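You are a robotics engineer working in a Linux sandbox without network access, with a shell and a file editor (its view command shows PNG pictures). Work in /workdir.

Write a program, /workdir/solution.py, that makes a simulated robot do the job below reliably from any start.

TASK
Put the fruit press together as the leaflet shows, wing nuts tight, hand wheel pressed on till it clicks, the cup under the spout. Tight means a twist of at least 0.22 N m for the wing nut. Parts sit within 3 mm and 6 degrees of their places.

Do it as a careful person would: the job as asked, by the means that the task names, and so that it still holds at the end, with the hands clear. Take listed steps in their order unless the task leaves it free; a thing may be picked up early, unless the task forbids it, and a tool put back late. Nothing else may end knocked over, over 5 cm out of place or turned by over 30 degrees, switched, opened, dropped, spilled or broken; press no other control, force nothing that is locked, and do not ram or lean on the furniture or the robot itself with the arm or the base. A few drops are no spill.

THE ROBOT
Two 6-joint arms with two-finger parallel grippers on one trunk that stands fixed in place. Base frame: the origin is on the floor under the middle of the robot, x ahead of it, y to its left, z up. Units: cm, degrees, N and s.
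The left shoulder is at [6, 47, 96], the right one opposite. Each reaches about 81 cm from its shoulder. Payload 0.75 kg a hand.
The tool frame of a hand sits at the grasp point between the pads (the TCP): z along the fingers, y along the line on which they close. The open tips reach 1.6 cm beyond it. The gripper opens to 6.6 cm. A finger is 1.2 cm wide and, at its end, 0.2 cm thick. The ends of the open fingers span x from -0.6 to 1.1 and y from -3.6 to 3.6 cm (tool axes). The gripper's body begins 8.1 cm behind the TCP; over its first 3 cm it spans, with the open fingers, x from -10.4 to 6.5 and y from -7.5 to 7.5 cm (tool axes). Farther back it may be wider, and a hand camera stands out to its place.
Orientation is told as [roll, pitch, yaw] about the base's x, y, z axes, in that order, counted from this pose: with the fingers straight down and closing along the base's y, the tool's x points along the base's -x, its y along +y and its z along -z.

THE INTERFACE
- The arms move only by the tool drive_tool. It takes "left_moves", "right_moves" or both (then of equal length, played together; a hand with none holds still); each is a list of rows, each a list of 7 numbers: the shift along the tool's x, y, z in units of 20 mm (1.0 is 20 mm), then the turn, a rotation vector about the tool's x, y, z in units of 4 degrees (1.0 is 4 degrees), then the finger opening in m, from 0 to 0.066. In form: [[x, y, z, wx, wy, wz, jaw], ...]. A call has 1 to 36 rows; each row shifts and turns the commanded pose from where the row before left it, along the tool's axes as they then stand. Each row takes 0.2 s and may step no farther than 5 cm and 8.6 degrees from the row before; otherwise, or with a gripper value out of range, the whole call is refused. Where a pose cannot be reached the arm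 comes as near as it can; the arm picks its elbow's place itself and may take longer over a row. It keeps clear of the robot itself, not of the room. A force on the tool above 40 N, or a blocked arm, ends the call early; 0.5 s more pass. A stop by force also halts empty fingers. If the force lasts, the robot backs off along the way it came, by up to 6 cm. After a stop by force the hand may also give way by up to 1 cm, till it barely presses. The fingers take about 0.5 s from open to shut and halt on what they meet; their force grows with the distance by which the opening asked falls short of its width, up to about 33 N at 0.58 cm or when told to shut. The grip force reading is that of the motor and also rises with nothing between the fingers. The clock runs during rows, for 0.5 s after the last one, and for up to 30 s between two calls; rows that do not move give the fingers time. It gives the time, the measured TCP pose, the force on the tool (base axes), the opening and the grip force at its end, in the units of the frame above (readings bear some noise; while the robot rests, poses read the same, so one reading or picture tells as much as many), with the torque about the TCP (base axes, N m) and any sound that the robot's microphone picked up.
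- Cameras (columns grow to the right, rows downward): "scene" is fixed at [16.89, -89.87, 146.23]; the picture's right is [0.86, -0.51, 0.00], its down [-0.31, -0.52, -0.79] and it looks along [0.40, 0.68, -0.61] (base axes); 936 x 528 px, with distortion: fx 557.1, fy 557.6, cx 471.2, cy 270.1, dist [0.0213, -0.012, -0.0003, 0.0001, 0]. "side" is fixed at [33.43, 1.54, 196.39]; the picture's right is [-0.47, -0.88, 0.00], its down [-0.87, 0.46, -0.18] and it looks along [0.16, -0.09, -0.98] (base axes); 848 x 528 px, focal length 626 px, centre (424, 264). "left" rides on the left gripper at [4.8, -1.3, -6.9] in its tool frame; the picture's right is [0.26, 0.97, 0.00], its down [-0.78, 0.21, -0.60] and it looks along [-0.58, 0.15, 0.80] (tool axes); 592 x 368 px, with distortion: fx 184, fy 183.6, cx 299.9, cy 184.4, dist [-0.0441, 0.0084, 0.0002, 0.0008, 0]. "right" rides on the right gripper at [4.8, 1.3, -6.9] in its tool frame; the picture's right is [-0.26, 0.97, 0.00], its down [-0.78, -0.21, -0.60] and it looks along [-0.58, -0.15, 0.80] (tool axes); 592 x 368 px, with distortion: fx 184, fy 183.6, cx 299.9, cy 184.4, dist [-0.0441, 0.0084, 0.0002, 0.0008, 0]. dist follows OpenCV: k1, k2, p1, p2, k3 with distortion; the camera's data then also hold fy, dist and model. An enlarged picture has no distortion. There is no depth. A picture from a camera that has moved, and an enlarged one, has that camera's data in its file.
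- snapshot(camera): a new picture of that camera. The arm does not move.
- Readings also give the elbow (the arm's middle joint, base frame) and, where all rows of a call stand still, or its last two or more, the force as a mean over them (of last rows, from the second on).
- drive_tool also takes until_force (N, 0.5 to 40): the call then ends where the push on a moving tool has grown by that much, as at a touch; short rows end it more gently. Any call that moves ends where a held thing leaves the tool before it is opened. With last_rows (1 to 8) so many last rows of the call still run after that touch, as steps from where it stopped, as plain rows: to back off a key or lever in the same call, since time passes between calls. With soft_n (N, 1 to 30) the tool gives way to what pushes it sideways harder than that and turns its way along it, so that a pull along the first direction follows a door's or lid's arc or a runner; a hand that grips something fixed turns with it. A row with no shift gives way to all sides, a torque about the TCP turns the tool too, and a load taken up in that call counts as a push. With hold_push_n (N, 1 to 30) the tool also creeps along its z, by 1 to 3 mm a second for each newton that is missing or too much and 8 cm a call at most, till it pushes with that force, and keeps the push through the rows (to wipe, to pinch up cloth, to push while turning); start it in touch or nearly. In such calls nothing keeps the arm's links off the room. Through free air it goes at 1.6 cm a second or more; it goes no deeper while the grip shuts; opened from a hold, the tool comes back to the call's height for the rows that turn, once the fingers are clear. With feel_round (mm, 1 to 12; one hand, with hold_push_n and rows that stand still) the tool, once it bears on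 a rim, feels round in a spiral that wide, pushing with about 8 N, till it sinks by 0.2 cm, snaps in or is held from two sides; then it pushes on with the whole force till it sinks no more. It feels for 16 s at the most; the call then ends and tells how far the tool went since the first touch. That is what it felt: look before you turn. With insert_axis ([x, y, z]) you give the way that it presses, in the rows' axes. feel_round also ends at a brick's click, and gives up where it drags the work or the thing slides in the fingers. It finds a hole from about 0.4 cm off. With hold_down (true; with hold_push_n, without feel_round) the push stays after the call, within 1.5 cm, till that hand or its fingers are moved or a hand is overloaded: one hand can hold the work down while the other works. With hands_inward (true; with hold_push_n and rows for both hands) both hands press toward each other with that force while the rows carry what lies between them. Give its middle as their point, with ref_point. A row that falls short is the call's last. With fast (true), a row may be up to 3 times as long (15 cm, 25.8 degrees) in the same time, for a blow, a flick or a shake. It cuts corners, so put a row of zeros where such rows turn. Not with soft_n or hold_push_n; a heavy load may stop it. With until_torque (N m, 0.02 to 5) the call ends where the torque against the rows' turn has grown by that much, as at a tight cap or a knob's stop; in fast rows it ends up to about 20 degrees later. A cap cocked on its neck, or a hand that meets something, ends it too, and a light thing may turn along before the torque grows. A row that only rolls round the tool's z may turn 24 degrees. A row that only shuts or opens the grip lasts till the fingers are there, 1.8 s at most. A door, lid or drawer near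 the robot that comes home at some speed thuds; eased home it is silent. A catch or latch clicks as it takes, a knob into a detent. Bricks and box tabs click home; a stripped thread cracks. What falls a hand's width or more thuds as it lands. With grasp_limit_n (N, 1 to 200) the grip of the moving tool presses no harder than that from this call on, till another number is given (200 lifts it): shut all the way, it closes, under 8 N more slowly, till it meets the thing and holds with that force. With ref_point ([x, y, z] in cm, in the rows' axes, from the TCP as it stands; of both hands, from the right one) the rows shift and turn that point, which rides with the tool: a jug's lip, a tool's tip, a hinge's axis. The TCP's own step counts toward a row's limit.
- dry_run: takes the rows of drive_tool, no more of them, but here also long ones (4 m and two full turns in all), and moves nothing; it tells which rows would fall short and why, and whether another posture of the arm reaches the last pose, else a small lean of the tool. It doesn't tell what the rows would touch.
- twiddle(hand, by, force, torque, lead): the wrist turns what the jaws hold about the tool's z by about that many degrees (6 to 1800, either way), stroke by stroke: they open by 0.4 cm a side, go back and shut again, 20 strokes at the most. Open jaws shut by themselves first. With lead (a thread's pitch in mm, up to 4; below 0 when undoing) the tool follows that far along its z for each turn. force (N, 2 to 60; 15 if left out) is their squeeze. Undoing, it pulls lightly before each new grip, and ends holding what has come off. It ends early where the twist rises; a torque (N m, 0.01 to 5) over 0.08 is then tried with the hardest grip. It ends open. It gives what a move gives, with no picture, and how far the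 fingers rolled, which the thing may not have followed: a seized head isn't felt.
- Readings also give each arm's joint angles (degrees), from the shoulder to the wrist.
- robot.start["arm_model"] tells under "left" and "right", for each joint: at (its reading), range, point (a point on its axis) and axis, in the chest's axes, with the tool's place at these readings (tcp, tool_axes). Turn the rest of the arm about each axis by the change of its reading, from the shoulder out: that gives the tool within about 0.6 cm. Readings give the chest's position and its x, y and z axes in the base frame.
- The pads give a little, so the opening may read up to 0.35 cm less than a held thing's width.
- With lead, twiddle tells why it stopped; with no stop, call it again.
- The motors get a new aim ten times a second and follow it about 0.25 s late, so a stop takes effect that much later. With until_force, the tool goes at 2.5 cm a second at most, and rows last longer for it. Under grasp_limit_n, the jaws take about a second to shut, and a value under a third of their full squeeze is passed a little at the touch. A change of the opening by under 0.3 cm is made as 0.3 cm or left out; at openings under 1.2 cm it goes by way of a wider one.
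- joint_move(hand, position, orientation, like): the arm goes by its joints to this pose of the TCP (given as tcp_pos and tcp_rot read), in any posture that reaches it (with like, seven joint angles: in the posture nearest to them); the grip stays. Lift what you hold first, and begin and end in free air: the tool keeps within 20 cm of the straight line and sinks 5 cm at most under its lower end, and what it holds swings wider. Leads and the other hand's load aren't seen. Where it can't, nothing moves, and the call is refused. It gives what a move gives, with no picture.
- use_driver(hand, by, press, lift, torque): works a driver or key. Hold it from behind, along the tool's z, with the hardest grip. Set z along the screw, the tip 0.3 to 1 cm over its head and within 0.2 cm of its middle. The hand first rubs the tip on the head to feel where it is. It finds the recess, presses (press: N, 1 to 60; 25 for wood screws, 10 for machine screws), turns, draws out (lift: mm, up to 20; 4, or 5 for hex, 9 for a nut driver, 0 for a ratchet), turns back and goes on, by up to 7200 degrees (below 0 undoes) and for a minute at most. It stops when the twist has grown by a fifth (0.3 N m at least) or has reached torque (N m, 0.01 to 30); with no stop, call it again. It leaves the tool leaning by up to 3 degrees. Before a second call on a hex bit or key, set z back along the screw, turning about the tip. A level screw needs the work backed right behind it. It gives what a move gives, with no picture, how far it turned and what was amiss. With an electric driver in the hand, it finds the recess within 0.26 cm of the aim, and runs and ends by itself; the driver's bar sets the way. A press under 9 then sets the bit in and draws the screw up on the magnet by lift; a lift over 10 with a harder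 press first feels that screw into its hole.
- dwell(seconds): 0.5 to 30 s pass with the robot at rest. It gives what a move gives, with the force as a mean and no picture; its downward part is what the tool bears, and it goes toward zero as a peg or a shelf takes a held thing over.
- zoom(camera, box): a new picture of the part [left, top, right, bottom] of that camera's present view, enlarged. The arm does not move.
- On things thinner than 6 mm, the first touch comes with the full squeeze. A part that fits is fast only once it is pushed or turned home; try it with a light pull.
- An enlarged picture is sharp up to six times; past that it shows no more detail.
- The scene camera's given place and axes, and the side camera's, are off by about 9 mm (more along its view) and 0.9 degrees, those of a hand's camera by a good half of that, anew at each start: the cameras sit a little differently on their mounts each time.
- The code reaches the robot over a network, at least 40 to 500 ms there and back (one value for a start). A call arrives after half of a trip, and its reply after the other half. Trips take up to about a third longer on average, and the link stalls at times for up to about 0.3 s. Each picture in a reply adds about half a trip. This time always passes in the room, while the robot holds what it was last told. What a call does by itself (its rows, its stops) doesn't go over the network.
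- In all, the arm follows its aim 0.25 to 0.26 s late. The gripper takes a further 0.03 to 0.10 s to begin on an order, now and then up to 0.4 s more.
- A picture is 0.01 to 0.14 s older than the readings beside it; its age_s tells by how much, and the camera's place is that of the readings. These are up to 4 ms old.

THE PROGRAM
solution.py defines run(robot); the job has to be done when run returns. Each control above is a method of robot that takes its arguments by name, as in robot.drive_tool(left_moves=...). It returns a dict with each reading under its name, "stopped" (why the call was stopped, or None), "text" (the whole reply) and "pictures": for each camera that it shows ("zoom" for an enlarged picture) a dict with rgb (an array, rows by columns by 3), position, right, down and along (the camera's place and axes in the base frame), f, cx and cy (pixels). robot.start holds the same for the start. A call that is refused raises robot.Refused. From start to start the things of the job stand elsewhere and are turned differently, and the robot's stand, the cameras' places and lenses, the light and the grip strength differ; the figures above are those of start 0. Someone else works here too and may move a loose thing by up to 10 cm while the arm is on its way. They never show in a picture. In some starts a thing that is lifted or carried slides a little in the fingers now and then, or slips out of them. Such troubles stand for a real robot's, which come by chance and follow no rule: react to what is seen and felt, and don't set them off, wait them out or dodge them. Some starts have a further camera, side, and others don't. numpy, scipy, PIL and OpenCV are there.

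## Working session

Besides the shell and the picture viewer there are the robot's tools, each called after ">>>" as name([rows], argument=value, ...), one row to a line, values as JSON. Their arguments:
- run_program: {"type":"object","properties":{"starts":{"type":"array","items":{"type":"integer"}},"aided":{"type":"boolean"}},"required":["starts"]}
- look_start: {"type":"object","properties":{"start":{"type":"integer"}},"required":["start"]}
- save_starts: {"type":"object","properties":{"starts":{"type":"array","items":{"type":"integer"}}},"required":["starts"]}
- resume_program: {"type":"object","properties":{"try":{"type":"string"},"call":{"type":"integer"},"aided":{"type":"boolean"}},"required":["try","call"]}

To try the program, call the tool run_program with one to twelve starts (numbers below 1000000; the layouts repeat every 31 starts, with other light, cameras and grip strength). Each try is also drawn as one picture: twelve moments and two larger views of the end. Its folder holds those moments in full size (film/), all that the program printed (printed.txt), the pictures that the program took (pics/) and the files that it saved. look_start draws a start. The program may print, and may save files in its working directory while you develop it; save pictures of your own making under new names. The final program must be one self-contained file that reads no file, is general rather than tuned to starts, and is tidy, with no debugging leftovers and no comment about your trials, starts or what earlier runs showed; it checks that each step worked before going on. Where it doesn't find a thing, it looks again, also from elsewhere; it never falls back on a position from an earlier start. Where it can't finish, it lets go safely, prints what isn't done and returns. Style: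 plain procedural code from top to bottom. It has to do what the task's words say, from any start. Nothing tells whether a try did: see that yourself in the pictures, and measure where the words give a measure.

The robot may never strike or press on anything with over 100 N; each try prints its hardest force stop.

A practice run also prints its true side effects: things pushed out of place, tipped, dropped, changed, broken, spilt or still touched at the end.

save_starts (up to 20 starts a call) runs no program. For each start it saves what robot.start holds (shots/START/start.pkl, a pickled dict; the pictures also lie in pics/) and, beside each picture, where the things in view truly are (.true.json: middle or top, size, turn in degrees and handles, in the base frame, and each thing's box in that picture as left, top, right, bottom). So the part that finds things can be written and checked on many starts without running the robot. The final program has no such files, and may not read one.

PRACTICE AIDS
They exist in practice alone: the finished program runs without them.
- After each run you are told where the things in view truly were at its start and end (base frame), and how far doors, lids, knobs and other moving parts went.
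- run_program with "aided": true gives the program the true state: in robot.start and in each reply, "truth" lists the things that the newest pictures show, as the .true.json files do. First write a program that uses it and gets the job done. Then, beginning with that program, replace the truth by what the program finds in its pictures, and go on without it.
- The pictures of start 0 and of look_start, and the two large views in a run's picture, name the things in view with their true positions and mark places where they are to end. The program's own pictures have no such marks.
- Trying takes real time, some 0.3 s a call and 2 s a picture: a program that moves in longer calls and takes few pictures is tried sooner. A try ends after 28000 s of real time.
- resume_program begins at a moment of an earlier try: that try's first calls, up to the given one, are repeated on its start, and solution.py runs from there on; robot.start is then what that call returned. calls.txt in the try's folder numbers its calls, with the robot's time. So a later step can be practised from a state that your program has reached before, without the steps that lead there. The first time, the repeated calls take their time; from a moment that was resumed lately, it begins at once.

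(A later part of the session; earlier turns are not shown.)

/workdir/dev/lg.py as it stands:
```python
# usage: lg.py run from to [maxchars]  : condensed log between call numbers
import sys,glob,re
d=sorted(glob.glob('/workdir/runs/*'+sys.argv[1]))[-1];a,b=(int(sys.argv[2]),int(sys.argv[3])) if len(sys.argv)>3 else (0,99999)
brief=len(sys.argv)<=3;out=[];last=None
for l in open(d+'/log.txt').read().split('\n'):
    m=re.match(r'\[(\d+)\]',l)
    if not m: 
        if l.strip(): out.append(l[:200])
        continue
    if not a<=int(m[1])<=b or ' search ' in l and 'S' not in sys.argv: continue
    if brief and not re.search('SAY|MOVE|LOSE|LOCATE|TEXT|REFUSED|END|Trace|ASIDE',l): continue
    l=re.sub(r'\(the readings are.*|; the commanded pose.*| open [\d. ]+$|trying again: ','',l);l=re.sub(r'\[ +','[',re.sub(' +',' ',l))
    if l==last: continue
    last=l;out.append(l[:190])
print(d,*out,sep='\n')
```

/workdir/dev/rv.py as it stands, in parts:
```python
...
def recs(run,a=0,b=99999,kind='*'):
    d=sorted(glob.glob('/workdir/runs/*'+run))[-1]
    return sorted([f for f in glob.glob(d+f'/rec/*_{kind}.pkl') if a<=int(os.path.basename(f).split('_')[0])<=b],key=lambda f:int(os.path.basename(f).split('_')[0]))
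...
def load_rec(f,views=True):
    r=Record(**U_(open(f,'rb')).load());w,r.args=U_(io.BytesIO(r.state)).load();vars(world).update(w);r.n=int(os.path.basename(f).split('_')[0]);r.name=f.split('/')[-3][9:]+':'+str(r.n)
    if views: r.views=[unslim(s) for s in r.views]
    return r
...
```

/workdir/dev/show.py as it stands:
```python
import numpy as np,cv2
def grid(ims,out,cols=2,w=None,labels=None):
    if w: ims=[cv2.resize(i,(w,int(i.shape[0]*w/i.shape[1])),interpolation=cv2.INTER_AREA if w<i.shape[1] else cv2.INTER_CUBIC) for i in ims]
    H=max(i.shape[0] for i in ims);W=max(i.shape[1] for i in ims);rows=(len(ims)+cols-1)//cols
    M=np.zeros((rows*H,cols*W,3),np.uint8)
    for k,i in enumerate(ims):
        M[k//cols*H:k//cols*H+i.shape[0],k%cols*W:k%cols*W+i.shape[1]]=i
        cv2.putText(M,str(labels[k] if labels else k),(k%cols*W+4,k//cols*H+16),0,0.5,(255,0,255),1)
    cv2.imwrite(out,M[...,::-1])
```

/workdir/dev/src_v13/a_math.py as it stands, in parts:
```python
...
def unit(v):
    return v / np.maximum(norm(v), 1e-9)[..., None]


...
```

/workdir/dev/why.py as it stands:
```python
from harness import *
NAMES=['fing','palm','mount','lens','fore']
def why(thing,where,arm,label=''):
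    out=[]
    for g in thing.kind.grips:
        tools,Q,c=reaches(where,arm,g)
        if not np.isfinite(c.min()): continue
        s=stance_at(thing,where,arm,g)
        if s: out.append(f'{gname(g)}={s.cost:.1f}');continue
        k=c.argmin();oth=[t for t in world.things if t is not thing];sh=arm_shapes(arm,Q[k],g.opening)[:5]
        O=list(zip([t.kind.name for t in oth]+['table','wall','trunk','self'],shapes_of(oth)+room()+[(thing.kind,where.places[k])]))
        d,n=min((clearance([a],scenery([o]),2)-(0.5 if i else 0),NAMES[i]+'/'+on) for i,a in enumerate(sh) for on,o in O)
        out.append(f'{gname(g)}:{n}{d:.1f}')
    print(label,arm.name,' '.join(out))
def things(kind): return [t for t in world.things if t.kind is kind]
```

View /workdir/runs/064_start1011/film.png

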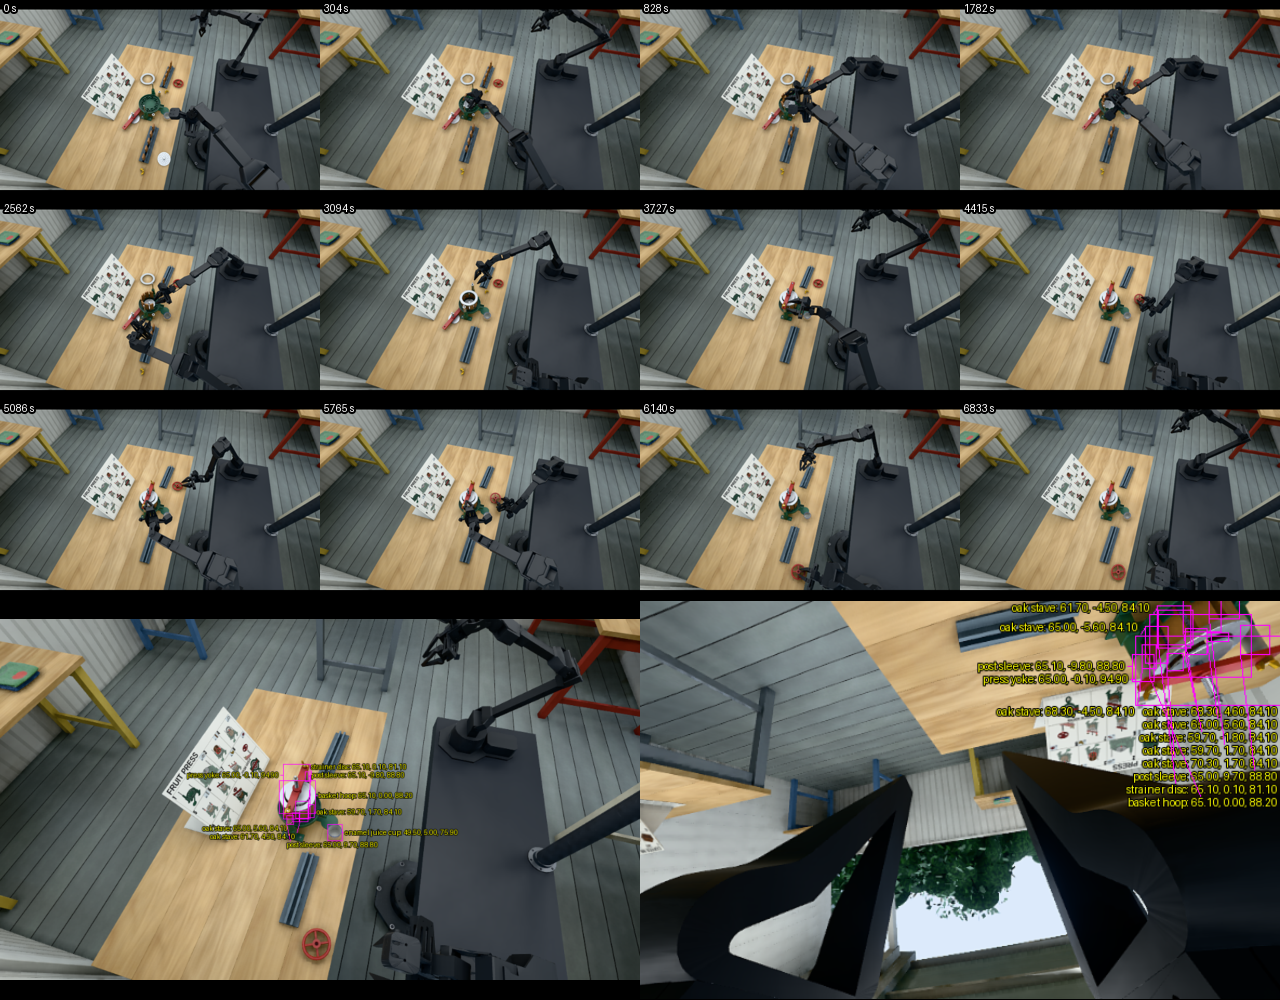

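```bash
cd /workdir/dev; ls /workdir/runs/064_start1011/pics | awk -F_ '$1>=2538 && $1<=2690' | grep -v json | tr '\n' ' ' | cut -c1-900; cat pm.py | head -30; ls /workdir/runs/064_start1011/rec | awk -F_ '$1>=2538 && $1<=2700' | tr '\n' ' '; cat rv.py
```

```text
2598_zoom.png 2599_zoom.png 2600_zoom.png 2601_zoom.png 2602_scene.png 2603_side.png 2610_zoom.png 2614_zoom.png 2619_zoom.png 2621_scene.png 2622_side.png 2623_zoom.png 2624_zoom.png 2625_zoom.png 2626_zoom.png 2631_zoom.png 2634_zoom.png 2639_zoom.png 2643_zoom.png 2654_zoom.png 2655_zoom.png 2656_scene.png 2657_side.png 2658_zoom.png 2659_zoom.png 2663_zoom.png 2666_zoom.png 2671_zoom.png 2674_zoom.png 2679_zoom.png 2680_zoom.png 2681_zoom.png 2682_zoom.png 2686_zoom.png 
# montage of an unaided run's pictures:  pm.py run lo hi [kinds] [cols] [w]
import sys,glob,re,json,cv2,numpy as np
from show import grid
run=glob.glob('/workdir/runs/'+sys.argv[1]+'*')[-1];lo,hi=int(sys.argv[2]),int(sys.argv[3])
kinds=sys.argv[4].split(',') if len(sys.argv)>4 and sys.argv[4]!='all' else None
cols=int(sys.argv[5]) if len(sys.argv)>5 else 4;w=int(sys.argv[6]) if len(sys.argv)>6 else 400
F=sorted((int(re.match(r'\d+',f.split('/')[-1]).group()),f) for f in glob.glob(run+'/pics/*.png'))
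F=[(n,f) for n,f in F if lo<=n<=hi and (not kinds or any(k in f.split('/')[-1] for k in kinds))]
ims=[]
for n,f in F:
    im=cv2.imread(f)[...,::-1]
    if len(sys.argv)>7:
        j=json.load(open(f[:-3]+'json'));p=np.array(eval(sys.argv[7]),float)-j['position']
        z=p@j['along'];u=j['cx']+j['f']*(p@j['right'])/z;v=j['cy']+j['f']*(p@j['down'])/z;r=j['f']*float(sys.argv[8])/z
        im=cv2.resize(cv2.getRectSubPix(np.ascontiguousarray(im),(int(2*r),int(2*r)),(u,v)),(w,w),interpolation=cv2.INTER_CUBIC)
    ims.append(im)
grid(ims,'/workdir/pics/m.jpg',cols,w,[n for n,f in F]);print(len(F))
2544_look.pkl 2548_look.pkl 2553_look.pkl 2559_find.pkl 2565_look.pkl 2568_look.pkl 2573_look.pkl 2577_look.pkl 2588_look.pkl 2592_look.pkl 2597_look.pkl 2600_look.pkl 2605_look.pkl 2608_look.pkl 2613_look.pkl 2620_look.pkl 2634_look.pkl 2640_look.pkl 2643_look.pkl 2648_look.pkl 2651_look.pkl 2657_look.pkl 2660_look.pkl 2665_look.pkl 2684_look.pkl 2690_look.pkl # recorded looks: load_rec(path) restores the world before the look; usage: rv.py run from to [cols w] -> pics/tmp.jpg
from harness import *
from show import grid
import io
DEV.log=open('/dev/null','w');DEV.bad=False
def recs(run,a=0,b=99999,kind='*'):
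    d=sorted(glob.glob('/workdir/runs/*'+run))[-1]
    return sorted([f for f in glob.glob(d+f'/rec/*_{kind}.pkl') if a<=int(os.path.basename(f).split('_')[0])<=b],key=lambda f:int(os.path.basename(f).split('_')[0]))
def unslim(s):
    cam=next(c for c in world.cameras if c.name==s.camera);rgb=cv2.imdecode(s.png,1)
    v=G['_mv'](cam,dict(rgb=rgb,f=1,cx=0,cy=0));v.lens,v.stance,v.rgb,v.things,v.n=s.lens,s.stance,rgb,[],0;return v
def load_rec(f,views=True):
    r=Record(**U_(open(f,'rb')).load());w,r.args=U_(io.BytesIO(r.state)).load();vars(world).update(w);r.n=int(os.path.basename(f).split('_')[0]);r.name=f.split('/')[-3][9:]+':'+str(r.n)
    if views: r.views=[unslim(s) for s in r.views]
    return r
def dots(im,v,things,col):
    for t in things:
        P,D=visible_marks(t,v.camera,v.lens,v.stance,500)
        for u in project(v.lens,apply(inverse(place(v.camera,v.stance)),P)): cv2.circle(im,(int(u[0]*16),int(u[1]*16)),14,col,-1,cv2.LINE_AA,4)
if __name__=='__main__':
    ims=[];lab=[]
    for f in recs(sys.argv[1],int(sys.argv[2]),int(sys.argv[3])):
        r=load_rec(f);x0=world.x
        for v in r.views:
            if os.environ.get('K') and v.camera.name not in os.environ['K'].split(','): continue
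            im=v.rgb.copy();th=[r.args[0]] if r.args[0].kind else []
            if not os.environ.get('RAW') and f.endswith('look.pkl'):
                world.x=x0;dots(im,v,th,(255,0,255));world.x=r.after[0];dots(im,v,th,(0,255,0))
            ims.append(im);lab.append(f'{r.n} {v.camera.name} {r.stack[-2]} {r.result}')
    grid(ims[:12],'/workdir/pics/tmp.jpg',cols=int(sys.argv[4]) if len(sys.argv)>4 else 3,w=int(sys.argv[5]) if len(sys.argv)>5 else 500,labels=lab[:12])
```

```bash
cd /workdir/dev; cat > t_w.py <<'EOF'
from rv import *
ims=[];lab=[]
for n in (2544,2548,2559,2565,2597,2665):
    r=load_rec(recs('064_start1011',n,n)[0])
    for v in r.views[:(4 if n==2665 else 1)]:
        ims.append(v.rgb);lab.append(f'{n} {v.camera.name}')
grid(ims,'/workdir/pics/tmp.jpg',cols=3,w=500,labels=lab)
EOF
python t_w.py
```

```text
(no output)
```

View /workdir/pics/tmp.jpg

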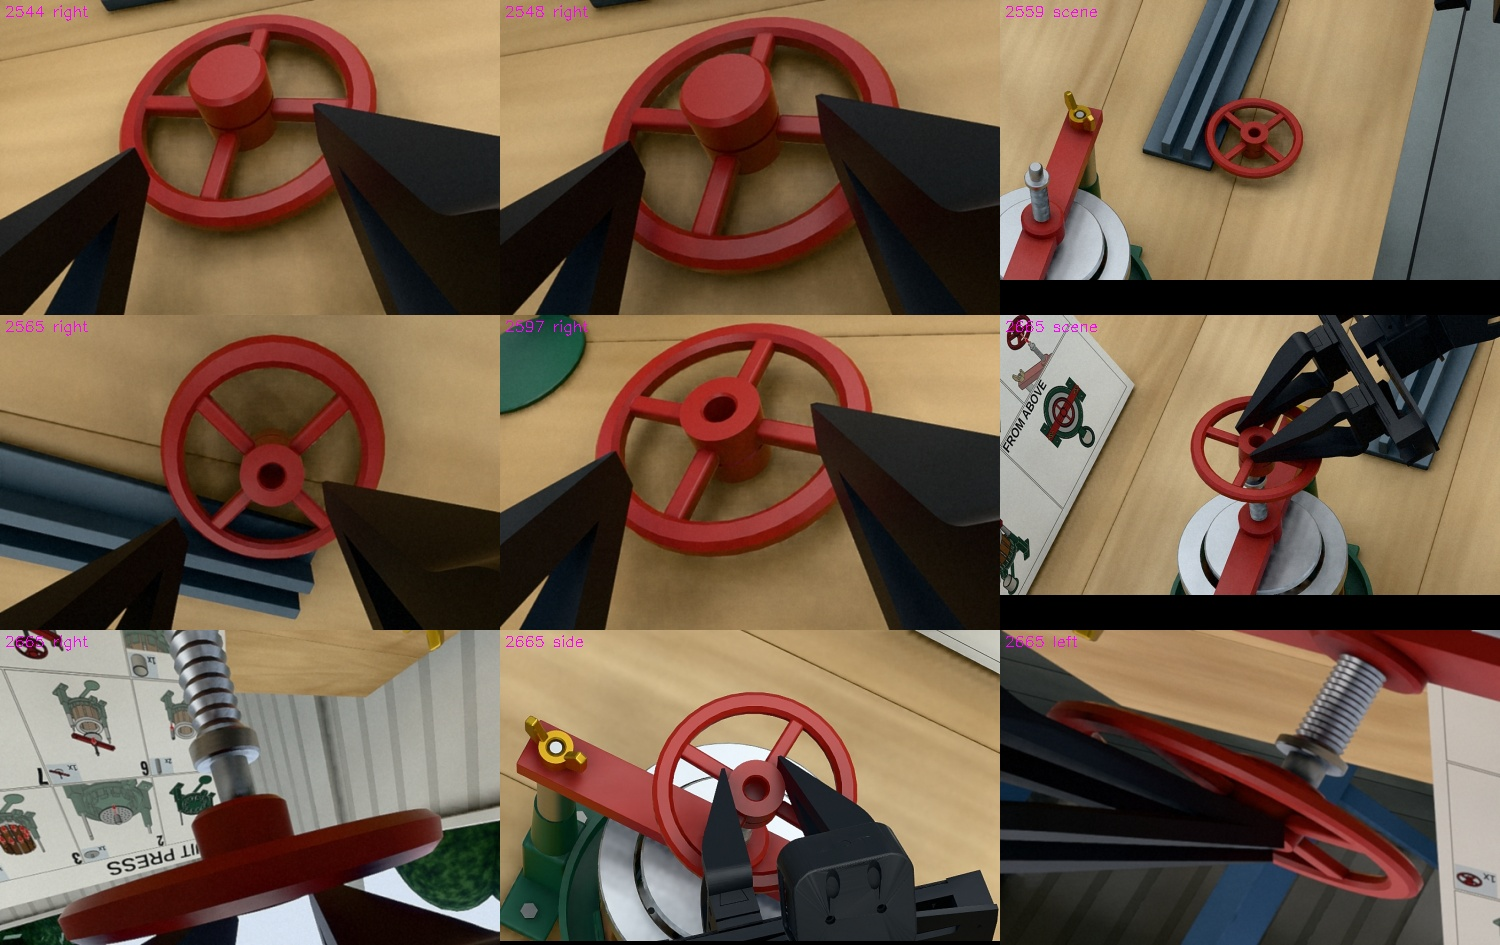

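```bash
cd /workdir/dev; cat src/b_solids.py; sed -n 1,105p src/a_math.py | grep -n "^def \|^class\|^import\|^from"
```

```text
# ---------------------------------------------------------------- solid models
# A model is a set of convex solids and upright drums. Its marks are what a camera can see of it: rows
# of point, direction and flank. A mark with a flank lies that far beside a drum's axis, on its outline.

def spaced(a, b, step):
    n = int(np.clip(round(norm(b - a) / step), 2, 25 / step))
    return a + np.outer((np.arange(n) + 0.5) / n, b - a)


def line(a, b, flanks=(0.0, 0.0)):
    a, b = np.array(a, float), np.array(b, float)
    points = spaced(a, b, 0.2)
    return Record(marks=np.c_[points, np.tile(unit(b - a), (len(points), 1)), np.linspace(*flanks, len(points))])


def circle(r, z, x=0.0, y=0.0, flank=0.0):
    a = np.linspace(0, 2 * np.pi, int(10 * np.pi * r), endpoint=False)
    return Record(marks=np.c_[x + r * np.cos(a), y + r * np.sin(a), z + 0 * a, -np.sin(a), np.cos(a), 0 * a, flank + 0 * a])


def loft(low, high, marked=True):
    """The convex solid between two matching polygons of up to six corners."""
    low, high = np.array(low, float), np.array(high, float)
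    corners = np.vstack([low, high])
    ahead_low, ahead_high = np.roll(low, -1, 0), np.roll(high, -1, 0)
    ends = [np.cross(face[1] - face[0], face[2] - face[1]) for face in (low, high)]
    normals = unit(np.vstack([ends, np.cross(ahead_high - low, high - ahead_low)]))
    normals *= np.sign(np.sum(normals * (np.vstack([low[0], high[0], low]) - corners.mean(0)), 1))[:, None]
    edges = list(zip(np.vstack([low, high, low]), np.vstack([ahead_low, ahead_high, high])))
    return Record(planes=np.resize(np.c_[normals, (normals @ corners.T).max(1)], (8, 4)), corners=corners,
                  skin=np.vstack([corners] + [spaced(a, b, 0.7) for a, b in edges]),
                  marks=np.vstack([line(a, b).marks for a, b in edges]) if marked else np.zeros((0, 7)))


def prism(outline, z0, z1, place=np.eye(4), marked=True):
    return loft(*[apply(place, [(x, y, z) for x, y in outline]) for z in (z0, z1)], marked)


def box(x0, x1, y0, y1, z0, z1, place=np.eye(4), marked=True):
    return prism([(x0, y0), (x1, y0), (x1, y1), (x0, y1)], z0, z1, place, marked)


def drum(r, z0, z1, x=0.0, y=0.0, bore=0.0, r_top=None, marked=True):
    """An upright cylinder, cone or tube."""
    r_top = r_top or r
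    edges = [circle(r, z0, x, y), circle(r_top, z1, x, y)] + [circle(bore, z, x, y) for z in (z0, z1)]
    if z1 - z0 > 0.45:
        edges += [line((x, y, z0), (x, y, z1), (side * r, side * r_top)) for side in (1, -1)]
    rings = [circle(max(r, r_top), z, x, y) for z in np.linspace(z0, z1, 2 + int((z1 - z0) / max(r, 0.7)))]
    return Record(drum=[x, y, z0, z1, r, r_top, bore], skin=np.vstack([c.marks[::2, :3] for c in rings]),
                  marks=np.vstack([e.marks for e in edges]) if marked else np.zeros((0, 7)))


def model(*solids, **traits):
    convex = [s for s in solids if hasattr(s, 'planes')]
    m = Record(planes=np.array([s.planes for s in convex]).reshape(-1, 8, 4),
               middles=np.array([s.corners.mean(0) for s in convex]).reshape(-1, 3),
               radii=np.array([norm(s.corners - s.corners.mean(0)).max() for s in convex]),
               drums=np.array([s.drum for s in solids if hasattr(s, 'drum')]).reshape(-1, 7),
               skin=np.vstack([s.skin for s in solids if hasattr(s, 'skin')]), **traits)
    marks = np.vstack([s.marks for s in solids])
    marks = marks[(distance(m, marks[:, :3]) > -0.03) | (marks[:, 6] != 0)]
    m.marks = marks[np.random.default_rng(0).permutation(len(marks))]
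    m.low, m.high = m.skin.min(0), m.skin.max(0)
    m.middle = (m.low + m.high) / 2
    m.radius = norm(m.skin - m.middle).max()
    return m


def distance(m, points):
    """Signed distance from points (in the model's frame) to the model."""
    d = np.full(len(points), np.inf)
    if len(m.planes):
        d = (m.planes[:, :, :3] @ points.T - m.planes[:, :, 3:]).max(1).min(0)
    if len(m.drums):
        x, y, z0, z1, r0, r1, bore = m.drums.T[:, :, None]
        r = np.hypot(points[:, 0] - x, points[:, 1] - y)
        side = np.maximum(r - np.maximum(r0, r1), np.where(bore > 0, bore - r, -np.inf))
        end = np.maximum(z0 - points[:, 2], points[:, 2] - z1)
        both = np.hypot(np.maximum(side, 0), np.maximum(end, 0)) + np.minimum(np.maximum(side, end), 0)
        d = np.minimum(d, both.min(0))
    return d


def scenery(shapes):
    """A list of (model, pose), made ready for many tests of clearance."""
    return Record(shapes=shapes, into=inverse(np.array([T for _, T in shapes])),
                  middles=np.array([m.middle for m, _ in shapes]), halves=np.array([m.high - m.middle for m, _ in shapes]))


def clearance(shapes, others, enough, too_little=0.0):
    """The least distance from a list of (model, pose) to a scenery, exact between the two bounds."""
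    least = enough
    for a, A in shapes:
        T = others.into @ A
        R, half = T[:, :3, :3], a.high - a.middle
        offset = R @ a.middle + T[:, :3, 3] - others.middles
        apart = np.maximum(np.abs(offset) - np.abs(R) @ half - others.halves,
                           np.abs(offset[:, None] @ R)[:, 0] - (others.halves[:, None] @ np.abs(R))[:, 0] - half).max(1)
        for k in np.nonzero(apart < max(least, 0))[0]:
            b = others.shapes[k][0]
            for m, points in ((b, apply(T[k], a.skin)), (a, apply(inverse(T[k]), b.skin))):
                inside = np.abs(points - m.middle) < m.high - m.middle + max(least, 0)
                points = points[inside[:, 0] & inside[:, 1] & inside[:, 2]]
                if len(points):
                    least = min(least, distance(m, points).min())
            if least < too_little:
                return least
    return least


def blocks(m, eye, points):
    """Which lines of sight from eye to points (in the model's frame) the model cuts."""
    length = norm(points - eye)
    rays = (points - eye) / length[:, None]
    hidden = np.zeros(len(points), bool)
    if len(m.planes):
        to = m.middles - eye
        i, j = np.nonzero(np.sum(to ** 2, 1) - (rays @ to.T) ** 2 < m.radii ** 2)
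        slope = np.einsum('nkc,nc->nk', m.planes[j, :, :3], rays[i])
        t = (m.planes[:, :, 3] - m.planes[:, :, :3] @ eye)[j] / np.where(np.abs(slope) < 1e-9, 1e-9, slope)
        enter = np.maximum(np.where(slope <= -1e-9, t, -np.inf).max(1), 0)
        leave = np.minimum(np.where(slope > -1e-9, t, np.inf).min(1), length[i])
        hidden[i[leave - enter > 0.04]] = True
    if len(m.drums):
        x, y, z0, z1, r0, r1, bore = m.drums.T[:, :, None]
        flat = rays[:, 0] ** 2 + rays[:, 1] ** 2 + 1e-12
        nearest = ((x - eye[0]) * rays[:, 0] + (y - eye[1]) * rays[:, 1]) / flat
        miss = (x - eye[0]) ** 2 + (y - eye[1]) ** 2 - nearest ** 2 * flat
        rise = np.where(np.abs(rays[:, 2]) < 1e-9, 1e-9, rays[:, 2])
        t0, t1 = (z0 - eye[2]) / rise, (z1 - eye[2]) / rise
        enter, leave = np.maximum(np.minimum(t0, t1), 0), np.minimum(np.maximum(t0, t1), length)
        inside = []
        for r in (np.minimum(r0, r1) - 0.01, bore):
            half = np.sqrt(np.maximum(r ** 2 - miss, 0) / flat)
            inside.append(np.maximum(np.minimum(leave, nearest + half) - np.maximum(enter, nearest - half), 0))
        hidden |= (inside[0] - inside[1] > 0.04).any(0)
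    return hidden


def hidden_by(shapes, eye, points):
    hidden = np.zeros(len(points), bool)
    rays = unit(points - eye)
    for m, T in shapes:
        near = ~hidden & (norm(np.cross(apply(T, m.middle) - eye, rays)) < m.radius)
        if near.any():
            hidden[near] = blocks(m, apply(inverse(T), eye), apply(inverse(T), points[near]))
    return hidden


def seen_from(marks, eye):
    """Where the marks lie for an eye (or an array of eyes) in the model's frame."""
    points, along, flank = marks[:, :3], marks[:, 3:6], marks[:, 6:]
    back = eye[..., None, :] - points
    back = back - along * np.sum(back * along, -1, keepdims=True)
    near = np.minimum(np.abs(flank) / np.maximum(norm(back), 1e-6)[..., None], 1)
    back = unit(back)
    return points + np.abs(flank) * near * back + flank * np.sqrt(1 - near ** 2) * np.cross(along, back)
6:from contextlib import suppress
7:from functools import lru_cache, partial
8:from itertools import chain, islice, permutations
10:import cv2
11:import numpy as np
12:from scipy.spatial.transform import Rotation
17:class Record:
22:class Setback(Exception):
26:class Surprise(Setback):
30:class Bump(Setback):
39:def rot(vector):
43:def rotvec(R):
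47:def turns(axis, degrees):
56:def pose(R=np.eye(3), p=np.zeros(3)):
62:def at(x=0.0, y=0.0, z=0.0, yaw=0.0):
66:def inverse(T):
70:def apply(T, points):
74:def shifted(T, shift):
78:def nudged(T, step):
83:def gap(A, B):
88:def norm(v):
92:def unit(v):
96:def heading(v):
100:def wrap(angle, period=360.0):
104:def lean(T):
```

```bash
cd /workdir/dev; python lg.py 064_start1011 565 716 | grep -v misfit | cut -c1-130 | head -30; python lg.py 064_start1011 1881 1936 | cut -c1-150; grep -E "^(189[0-9]|191[0-9]|192[0-2]) " /workdir/runs/064_start1011/readings.txt | cut -c1-165
```

```text
/workdir/runs/064_start1011
[565] MOVE stave right 58w cost 27.3 [60.01 -23.97] direct askew [17. 18.3] gc 3.7
[577] held 2.68 [-0.01 0.29 0.06 -0.49 -0.15 0.01]
[583] seat look True right doubt [0.03 -0.03 0.01] err[0.24 0.09 0.04] tilt 21/21
[591] seat look True scene right side doubt [-0.01 -0. 0. ] err[0.05 0.11 -0.03] tilt 22/22
[599] peck False [0.03 -0.02 -1.45]
[609] seat look True scene right side doubt [0.01 0. -0.01] err[0.02 0.08 0.06] tilt 22/22
[612] seat look True left doubt [-0. 0.01 0. ] err[0.01 0.06 0. ] tilt 22/22
[622] peck False [0.13 -0.02 -1.19]
[633] seat look True scene right left side doubt [-0. -0.01 -0. ] err[0.02 0.12 0.01] tilt 25/25
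[643] peck False [0.5 0.1 -0.8]
[654] seat look True scene right left side doubt [-0. 0.01 0. ] err[-0.02 0.05 0.02] tilt 21/21
[660] seat look True left scene right side doubt [0.01 -0.01 -0. ] err[0.02 0.02 0.04] tilt 21/21
[669] peck False [0.45 0.31 -0.77]
[680] seat look True scene right left side doubt [0. -0.01 -0. ] err[-0.01 0.01 0.01] tilt 22/22
[690] peck False [0.4 0.21 -0.8 ]
[701] seat look True scene right left side doubt [0.01 -0.01 -0. ] err[-0.03 0.05 0.04] tilt 22/22
[704] seat look True left doubt [-0.01 0.01 0. ] err[-0.03 0.02 -0.03] tilt 22/22
[714] peck False [0.56 0.3 -0.74]
[715] SAY the stave did not go in
[715] PUT ASIDE
/workdir/runs/064_start1011
[1881] MOVE yoke left 82 cost 7.3 [74.56 12.66] direct askew [0. 0.1] gc 3.8
[1893] held 0.95 [0.2 0.05 -0.14 -0.04 0.4 0.31]
[1899] SAY the yoke sticks
[1901] MOVE yoke left 82 cost 11.2 [74.52 12.61] direct askew [0. 0.1] gc 3.8
[1911] held 0.94 [0.06 -0.18 0.13 0.36 -0.05 -0.2 ]
[1913] misfit left yoke 127 q0.44 s2.5 [0.18 -0.17 -0.29 -0.33 -1.16 -0.45]
[1918] TEXT drive_tool stopped in row 5 (left hand): the force on the tool passed its limit at 40 N 
[1918] SAY the arm met something on its way
[1918] PUT ASIDE
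[1921] TEXT drive_tool stopped in row 6 (left hand): the force on the tool passed its limit at 40 N 
[1921] SAY the arm met something on its way
[1921] PUT ASIDE
[1926] seat look True left doubt [-0.19 0.01 -0.13] err[-0.15 0.05 -0.02] tilt 1/1
[1930] lower True [-0.18 0.15 0.03] [-9.1, 1.2, 1.1]
[1936] MOVE yoke left 82 cost 4.9 [79.88 40. ] direct askew [0. 0.1] gc 1.8
1890 3111.9 glide<grasp<carry<install<run l [73.3, 14.72, 84.67] [-5.5, -81.5, -27.4] F [-9.7, 4.0, 3.8] [-0.03, -0.09, 0.0] 3.38 
1891 3114.3 run_up<settle<grasp<carry<install l [73.96, 14.18, 84.37] [-6.7, -81.4, -26.3] F [-10.5, 4.8, 4.5] [0.0, -0.06, 0.01] 3.38 
1892 3116.8 run_up<settle<grasp<carry<install l [74.2, 14.13, 84.52] [-10.1, -81.8, -22.6] F [-9.1, 5.0, 3.9] [-0.05, -0.09, -0.04] 3.38 
1893 3118.0 set_jaws<grasp<carry<install<run l [74.24, 14.05, 84.68] [-10.5, -81.9, -22.3] F [0.0, -0.5, -0.4] [0.07, 0.09, 0.08] 0.95 
1894 3121.6 draw_out<carry<install<run<main l [77.04, 18.06, 85.6] [-18.7, -81.6, -14.3] F [16.7, -8.8, -17.3] [0.01, -0.09, -0.06] 0.95 
1895 3124.2 glide<draw_out<carry<install<run l [74.24, 13.83, 84.88] [-18.4, -82.7, -14.7] F [12.0, -6.4, -11.6] [0.0, 0.08, 0.0] 0.95 
1896 3125.3 rest<let_go<draw_out<carry<install l [74.22, 13.71, 85.38] [-23.4, -83.6, -10.0] F [-0.5, -0.5, -5.2] [0.17, 0.11, 0.04] 0.95 
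1897 3126.7 let_go<draw_out<carry<install<run l [74.32, 13.69, 85.7] [-29.2, -84.0, -4.1] F [-1.5, 0.8, -1.4] [0.05, 0.09, 0.05] 3.35 
1898 3129.3 glide<run_back<let_go<draw_out<carry<install l [70.89, 16.12, 86.38] [-31.8, -84.2, -1.2] F [9.5, -3.0, -4.9] [0.03, 0.09, 0.0] 3.35 
1899 3130.3 rest<run_back<let_go<draw_out<carry<install l [71.06, 16.16, 86.52] [-29.3, -84.4, -3.6] F [-6.1, 2.0, 0.3] [-0.03, -0.07, 0.02] 3.35 
1910 3143.4 run_up<settle<grasp<carry<install l [74.05, 13.45, 84.88] [-13.2, -81.2, -27.2] F [-9.6, 6.1, 3.7] [-0.07, -0.11, -0.04] 3.35 
1911 3144.6 set_jaws<grasp<carry<install<run l [74.12, 13.57, 84.93] [-13.1, -81.5, -27.0] F [4.6, -2.3, 0.1] [0.17, 0.12, 0.09] 0.94 
1912 3148.2 draw_out<carry<install<run<main l [76.96, 17.65, 86.63] [-26.1, -81.3, -14.0] F [6.3, -1.7, -10.9] [0.01, -0.03, -0.06] 0.94 
1917 3153.3 glide<travel<near<deliver<carry<install l [77.28, 20.2, 86.13] [-38.0, -79.8, -2.5] F [19.9, -6.7, -17.6] [0.12, 0.04, 0.1] 0.94 
1918 3154.8 sweep<travel<near<deliver<carry<install l [76.87, 19.99, 85.62] [-38.4, -75.5, -2.6] F [0.7, -1.0, -1.5] [0.18, 0.06, 0.09] 0.94 stopped in row 5 (left h
1919 3156.5 glide<travel<near<deliver<put_aside l [77.44, 23.45, 86.42] [-41.6, -75.0, 0.5] F [12.9, -3.1, -10.9] [0.11, -0.05, 0.1] 0.94 
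1920 3157.4 swing_to<travel<near<deliver<put_aside<tidy_up l [77.47, 23.39, 86.74] [-47.0, -74.6, 5.8] F [2.0, -1.5, -4.9] [0.12, 0.08, 0.1] 0.94 
1921 3159.2 sweep<travel<near<deliver<put_aside l [78.4, 30.13, 85.23] [-52.5, -80.5, 25.6] F [-10.3, 2.0, 2.6] [0.31, -0.01, 0.08] 0.94 stopped in row 6 (left hand)
1922 3160.4 glide<travel<near<deliver<put_aside l [78.17, 29.41, 86.15] [-52.3, -79.5, 24.9] F [11.3, -2.3, -10.0] [-0.01, -0.05, -0.04] 0.94 
```

```bash
cd /workdir/dev; sed -n 36,105p src/a_math.py; cat > t_y.py <<'EOF'
from why import *
from scipy.spatial import ConvexHull
def facets(kind,com):
    H=ConvexHull(kind.skin);N=H.equations[:,:3];rng=np.random.default_rng(0);V=kind.skin[H.vertices]-com
    D=unit(rng.normal(size=(400,3)));out=[]
    for d in D:
        h=(V@d).max()
        for s in (0.05,0.02,0.01,0.003):
            for _ in range(60):
                c=unit(d+rng.normal(size=(80,3))*s);hh=(c@V.T).max(1)
                if hh.min()<h: d,h=c[hh.argmin()],hh.min()
                else: break
        for o in out:
            if (o[0]@d>0.995) or (kind is not YOKE and abs(o[0][2]-d[2])<0.02): o[2]+=1;break
        else: out.append([d,h,1])
    for d,h,n in sorted(out,key=lambda o:-o[2]):
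        ax=np.cross(d,-Z);print(kind.name,d.round(3),round(h,2),n/4,'%',(unit(ax)*np.degrees(np.arccos(-d[2]))).round(1))
facets(YOKE,np.array([0,0,2.5]));facets(STRAINER,np.array([0,0,0.6]));facets(WHEEL,np.array([0,0,1.05]));facets(CUP,np.array([0,0,1.5]))
EOF
python t_y.py
```

```text
X, Y, Z = np.eye(3)


def rot(vector):
    return cv2.Rodrigues(np.radians(np.asarray(vector, float)))[0]


def rotvec(R):
    return np.degrees(Rotation.from_matrix(R).as_rotvec())


def turns(axis, degrees):
    """Rotation matrices about a base axis (0, 1 or 2), for any array of angles."""
    c, s = np.cos(np.radians(degrees)), np.sin(np.radians(degrees))
    R = np.zeros(np.shape(degrees) + (3, 3))
    i, j = (axis + 1) % 3, (axis + 2) % 3
    R[..., axis, axis], R[..., i, i], R[..., j, j], R[..., i, j], R[..., j, i] = 1, c, c, -s, s
    return R


def pose(R=np.eye(3), p=np.zeros(3)):
    T = np.zeros(max(R.shape[:-2], np.shape(p)[:-1], key=len) + (4, 4))
    T[..., :3, :3], T[..., :3, 3], T[..., 3, 3] = R, p, 1
    return T


def at(x=0.0, y=0.0, z=0.0, yaw=0.0):
    return pose(turns(2, yaw), (x, y, z))


def inverse(T):
    return np.linalg.inv(T)


def apply(T, points):
    return np.asarray(points) @ T[:3, :3].T + T[:3, 3]


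def shifted(T, shift):
    return pose(T[..., :3, :3], T[..., :3, 3] + shift)


def nudged(T, step):
    """T shifted by step[:3] and turned about its own origin by step[3:], both in world axes."""
    return pose(rot(step[3:]) @ T[:3, :3], T[:3, 3] + step[:3])


def gap(A, B):
    """The step that nudges pose A onto pose B."""
    return np.r_[B[:3, 3] - A[:3, 3], rotvec(B[:3, :3] @ A[:3, :3].T)]


def norm(v):
    return np.sqrt(np.einsum('...i,...i', v, v))


def unit(v):
    return v / np.maximum(norm(v), 1e-9)[..., None]


def heading(v):
    return np.degrees(np.arctan2(v[1], v[0]))


def wrap(angle, period=360.0):
    return (angle + period / 2) % period - period / 2


def lean(T):
    return np.degrees(np.arccos(np.clip(T[2, 2], -1, 1)))
yoke [ 0.  0. -1.] 2.5 32.75 % [-0.  0.  0.]
yoke [0.09 0.92 0.37] 3.41 19.75 % [-111.2   11.1    0. ]
yoke [-0.08 -0.93  0.37] 3.42 17.25 % [111.2  -9.8   0. ]
yoke [ 0.16 -0.92  0.37] 3.41 16.25 % [110.1  19.3  -0. ]
yoke [-0.08  0.93  0.37] 3.42 12.5 % [-111.2   -9.8    0. ]
yoke [-0.54  0.    0.84] 7.04 0.75 % [  -0.3 -147.2    0. ]
yoke [ 0.03 -0.93  0.37] 3.41 0.5 % [111.6   3.5  -0. ]
yoke [ 0.54 -0.01  0.84] 7.06 0.25 % [  1.4 147.1  -0. ]
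strainer [ 0.16 -0.59  0.79] 2.37 55.75 % [137.7  36.7  -0. ]
strainer [ 0. -0. -1.] 0.6 42.25 % [ 0.  0. -0.]
strainer [0. 0. 1.] 2.4 2.0 % [-98.2 150.8   0. ]
wheel [0. 0. 1.] 1.38 56.5 % [-57.6 170.5   0. ]
wheel [-0.  0. -1.] 1.05 43.5 % [-0. -0.  0.]
cup [ 0.02 -1.   -0.04] 2.65 57.5 % [87.8  2.  -0. ]
cup [-0. -0. -1.] 1.5 24.0 % [ 0. -0.  0.]
cup [0. 0. 1.] 2.38 18.5 % [-57.6 170.5   0. ]
```

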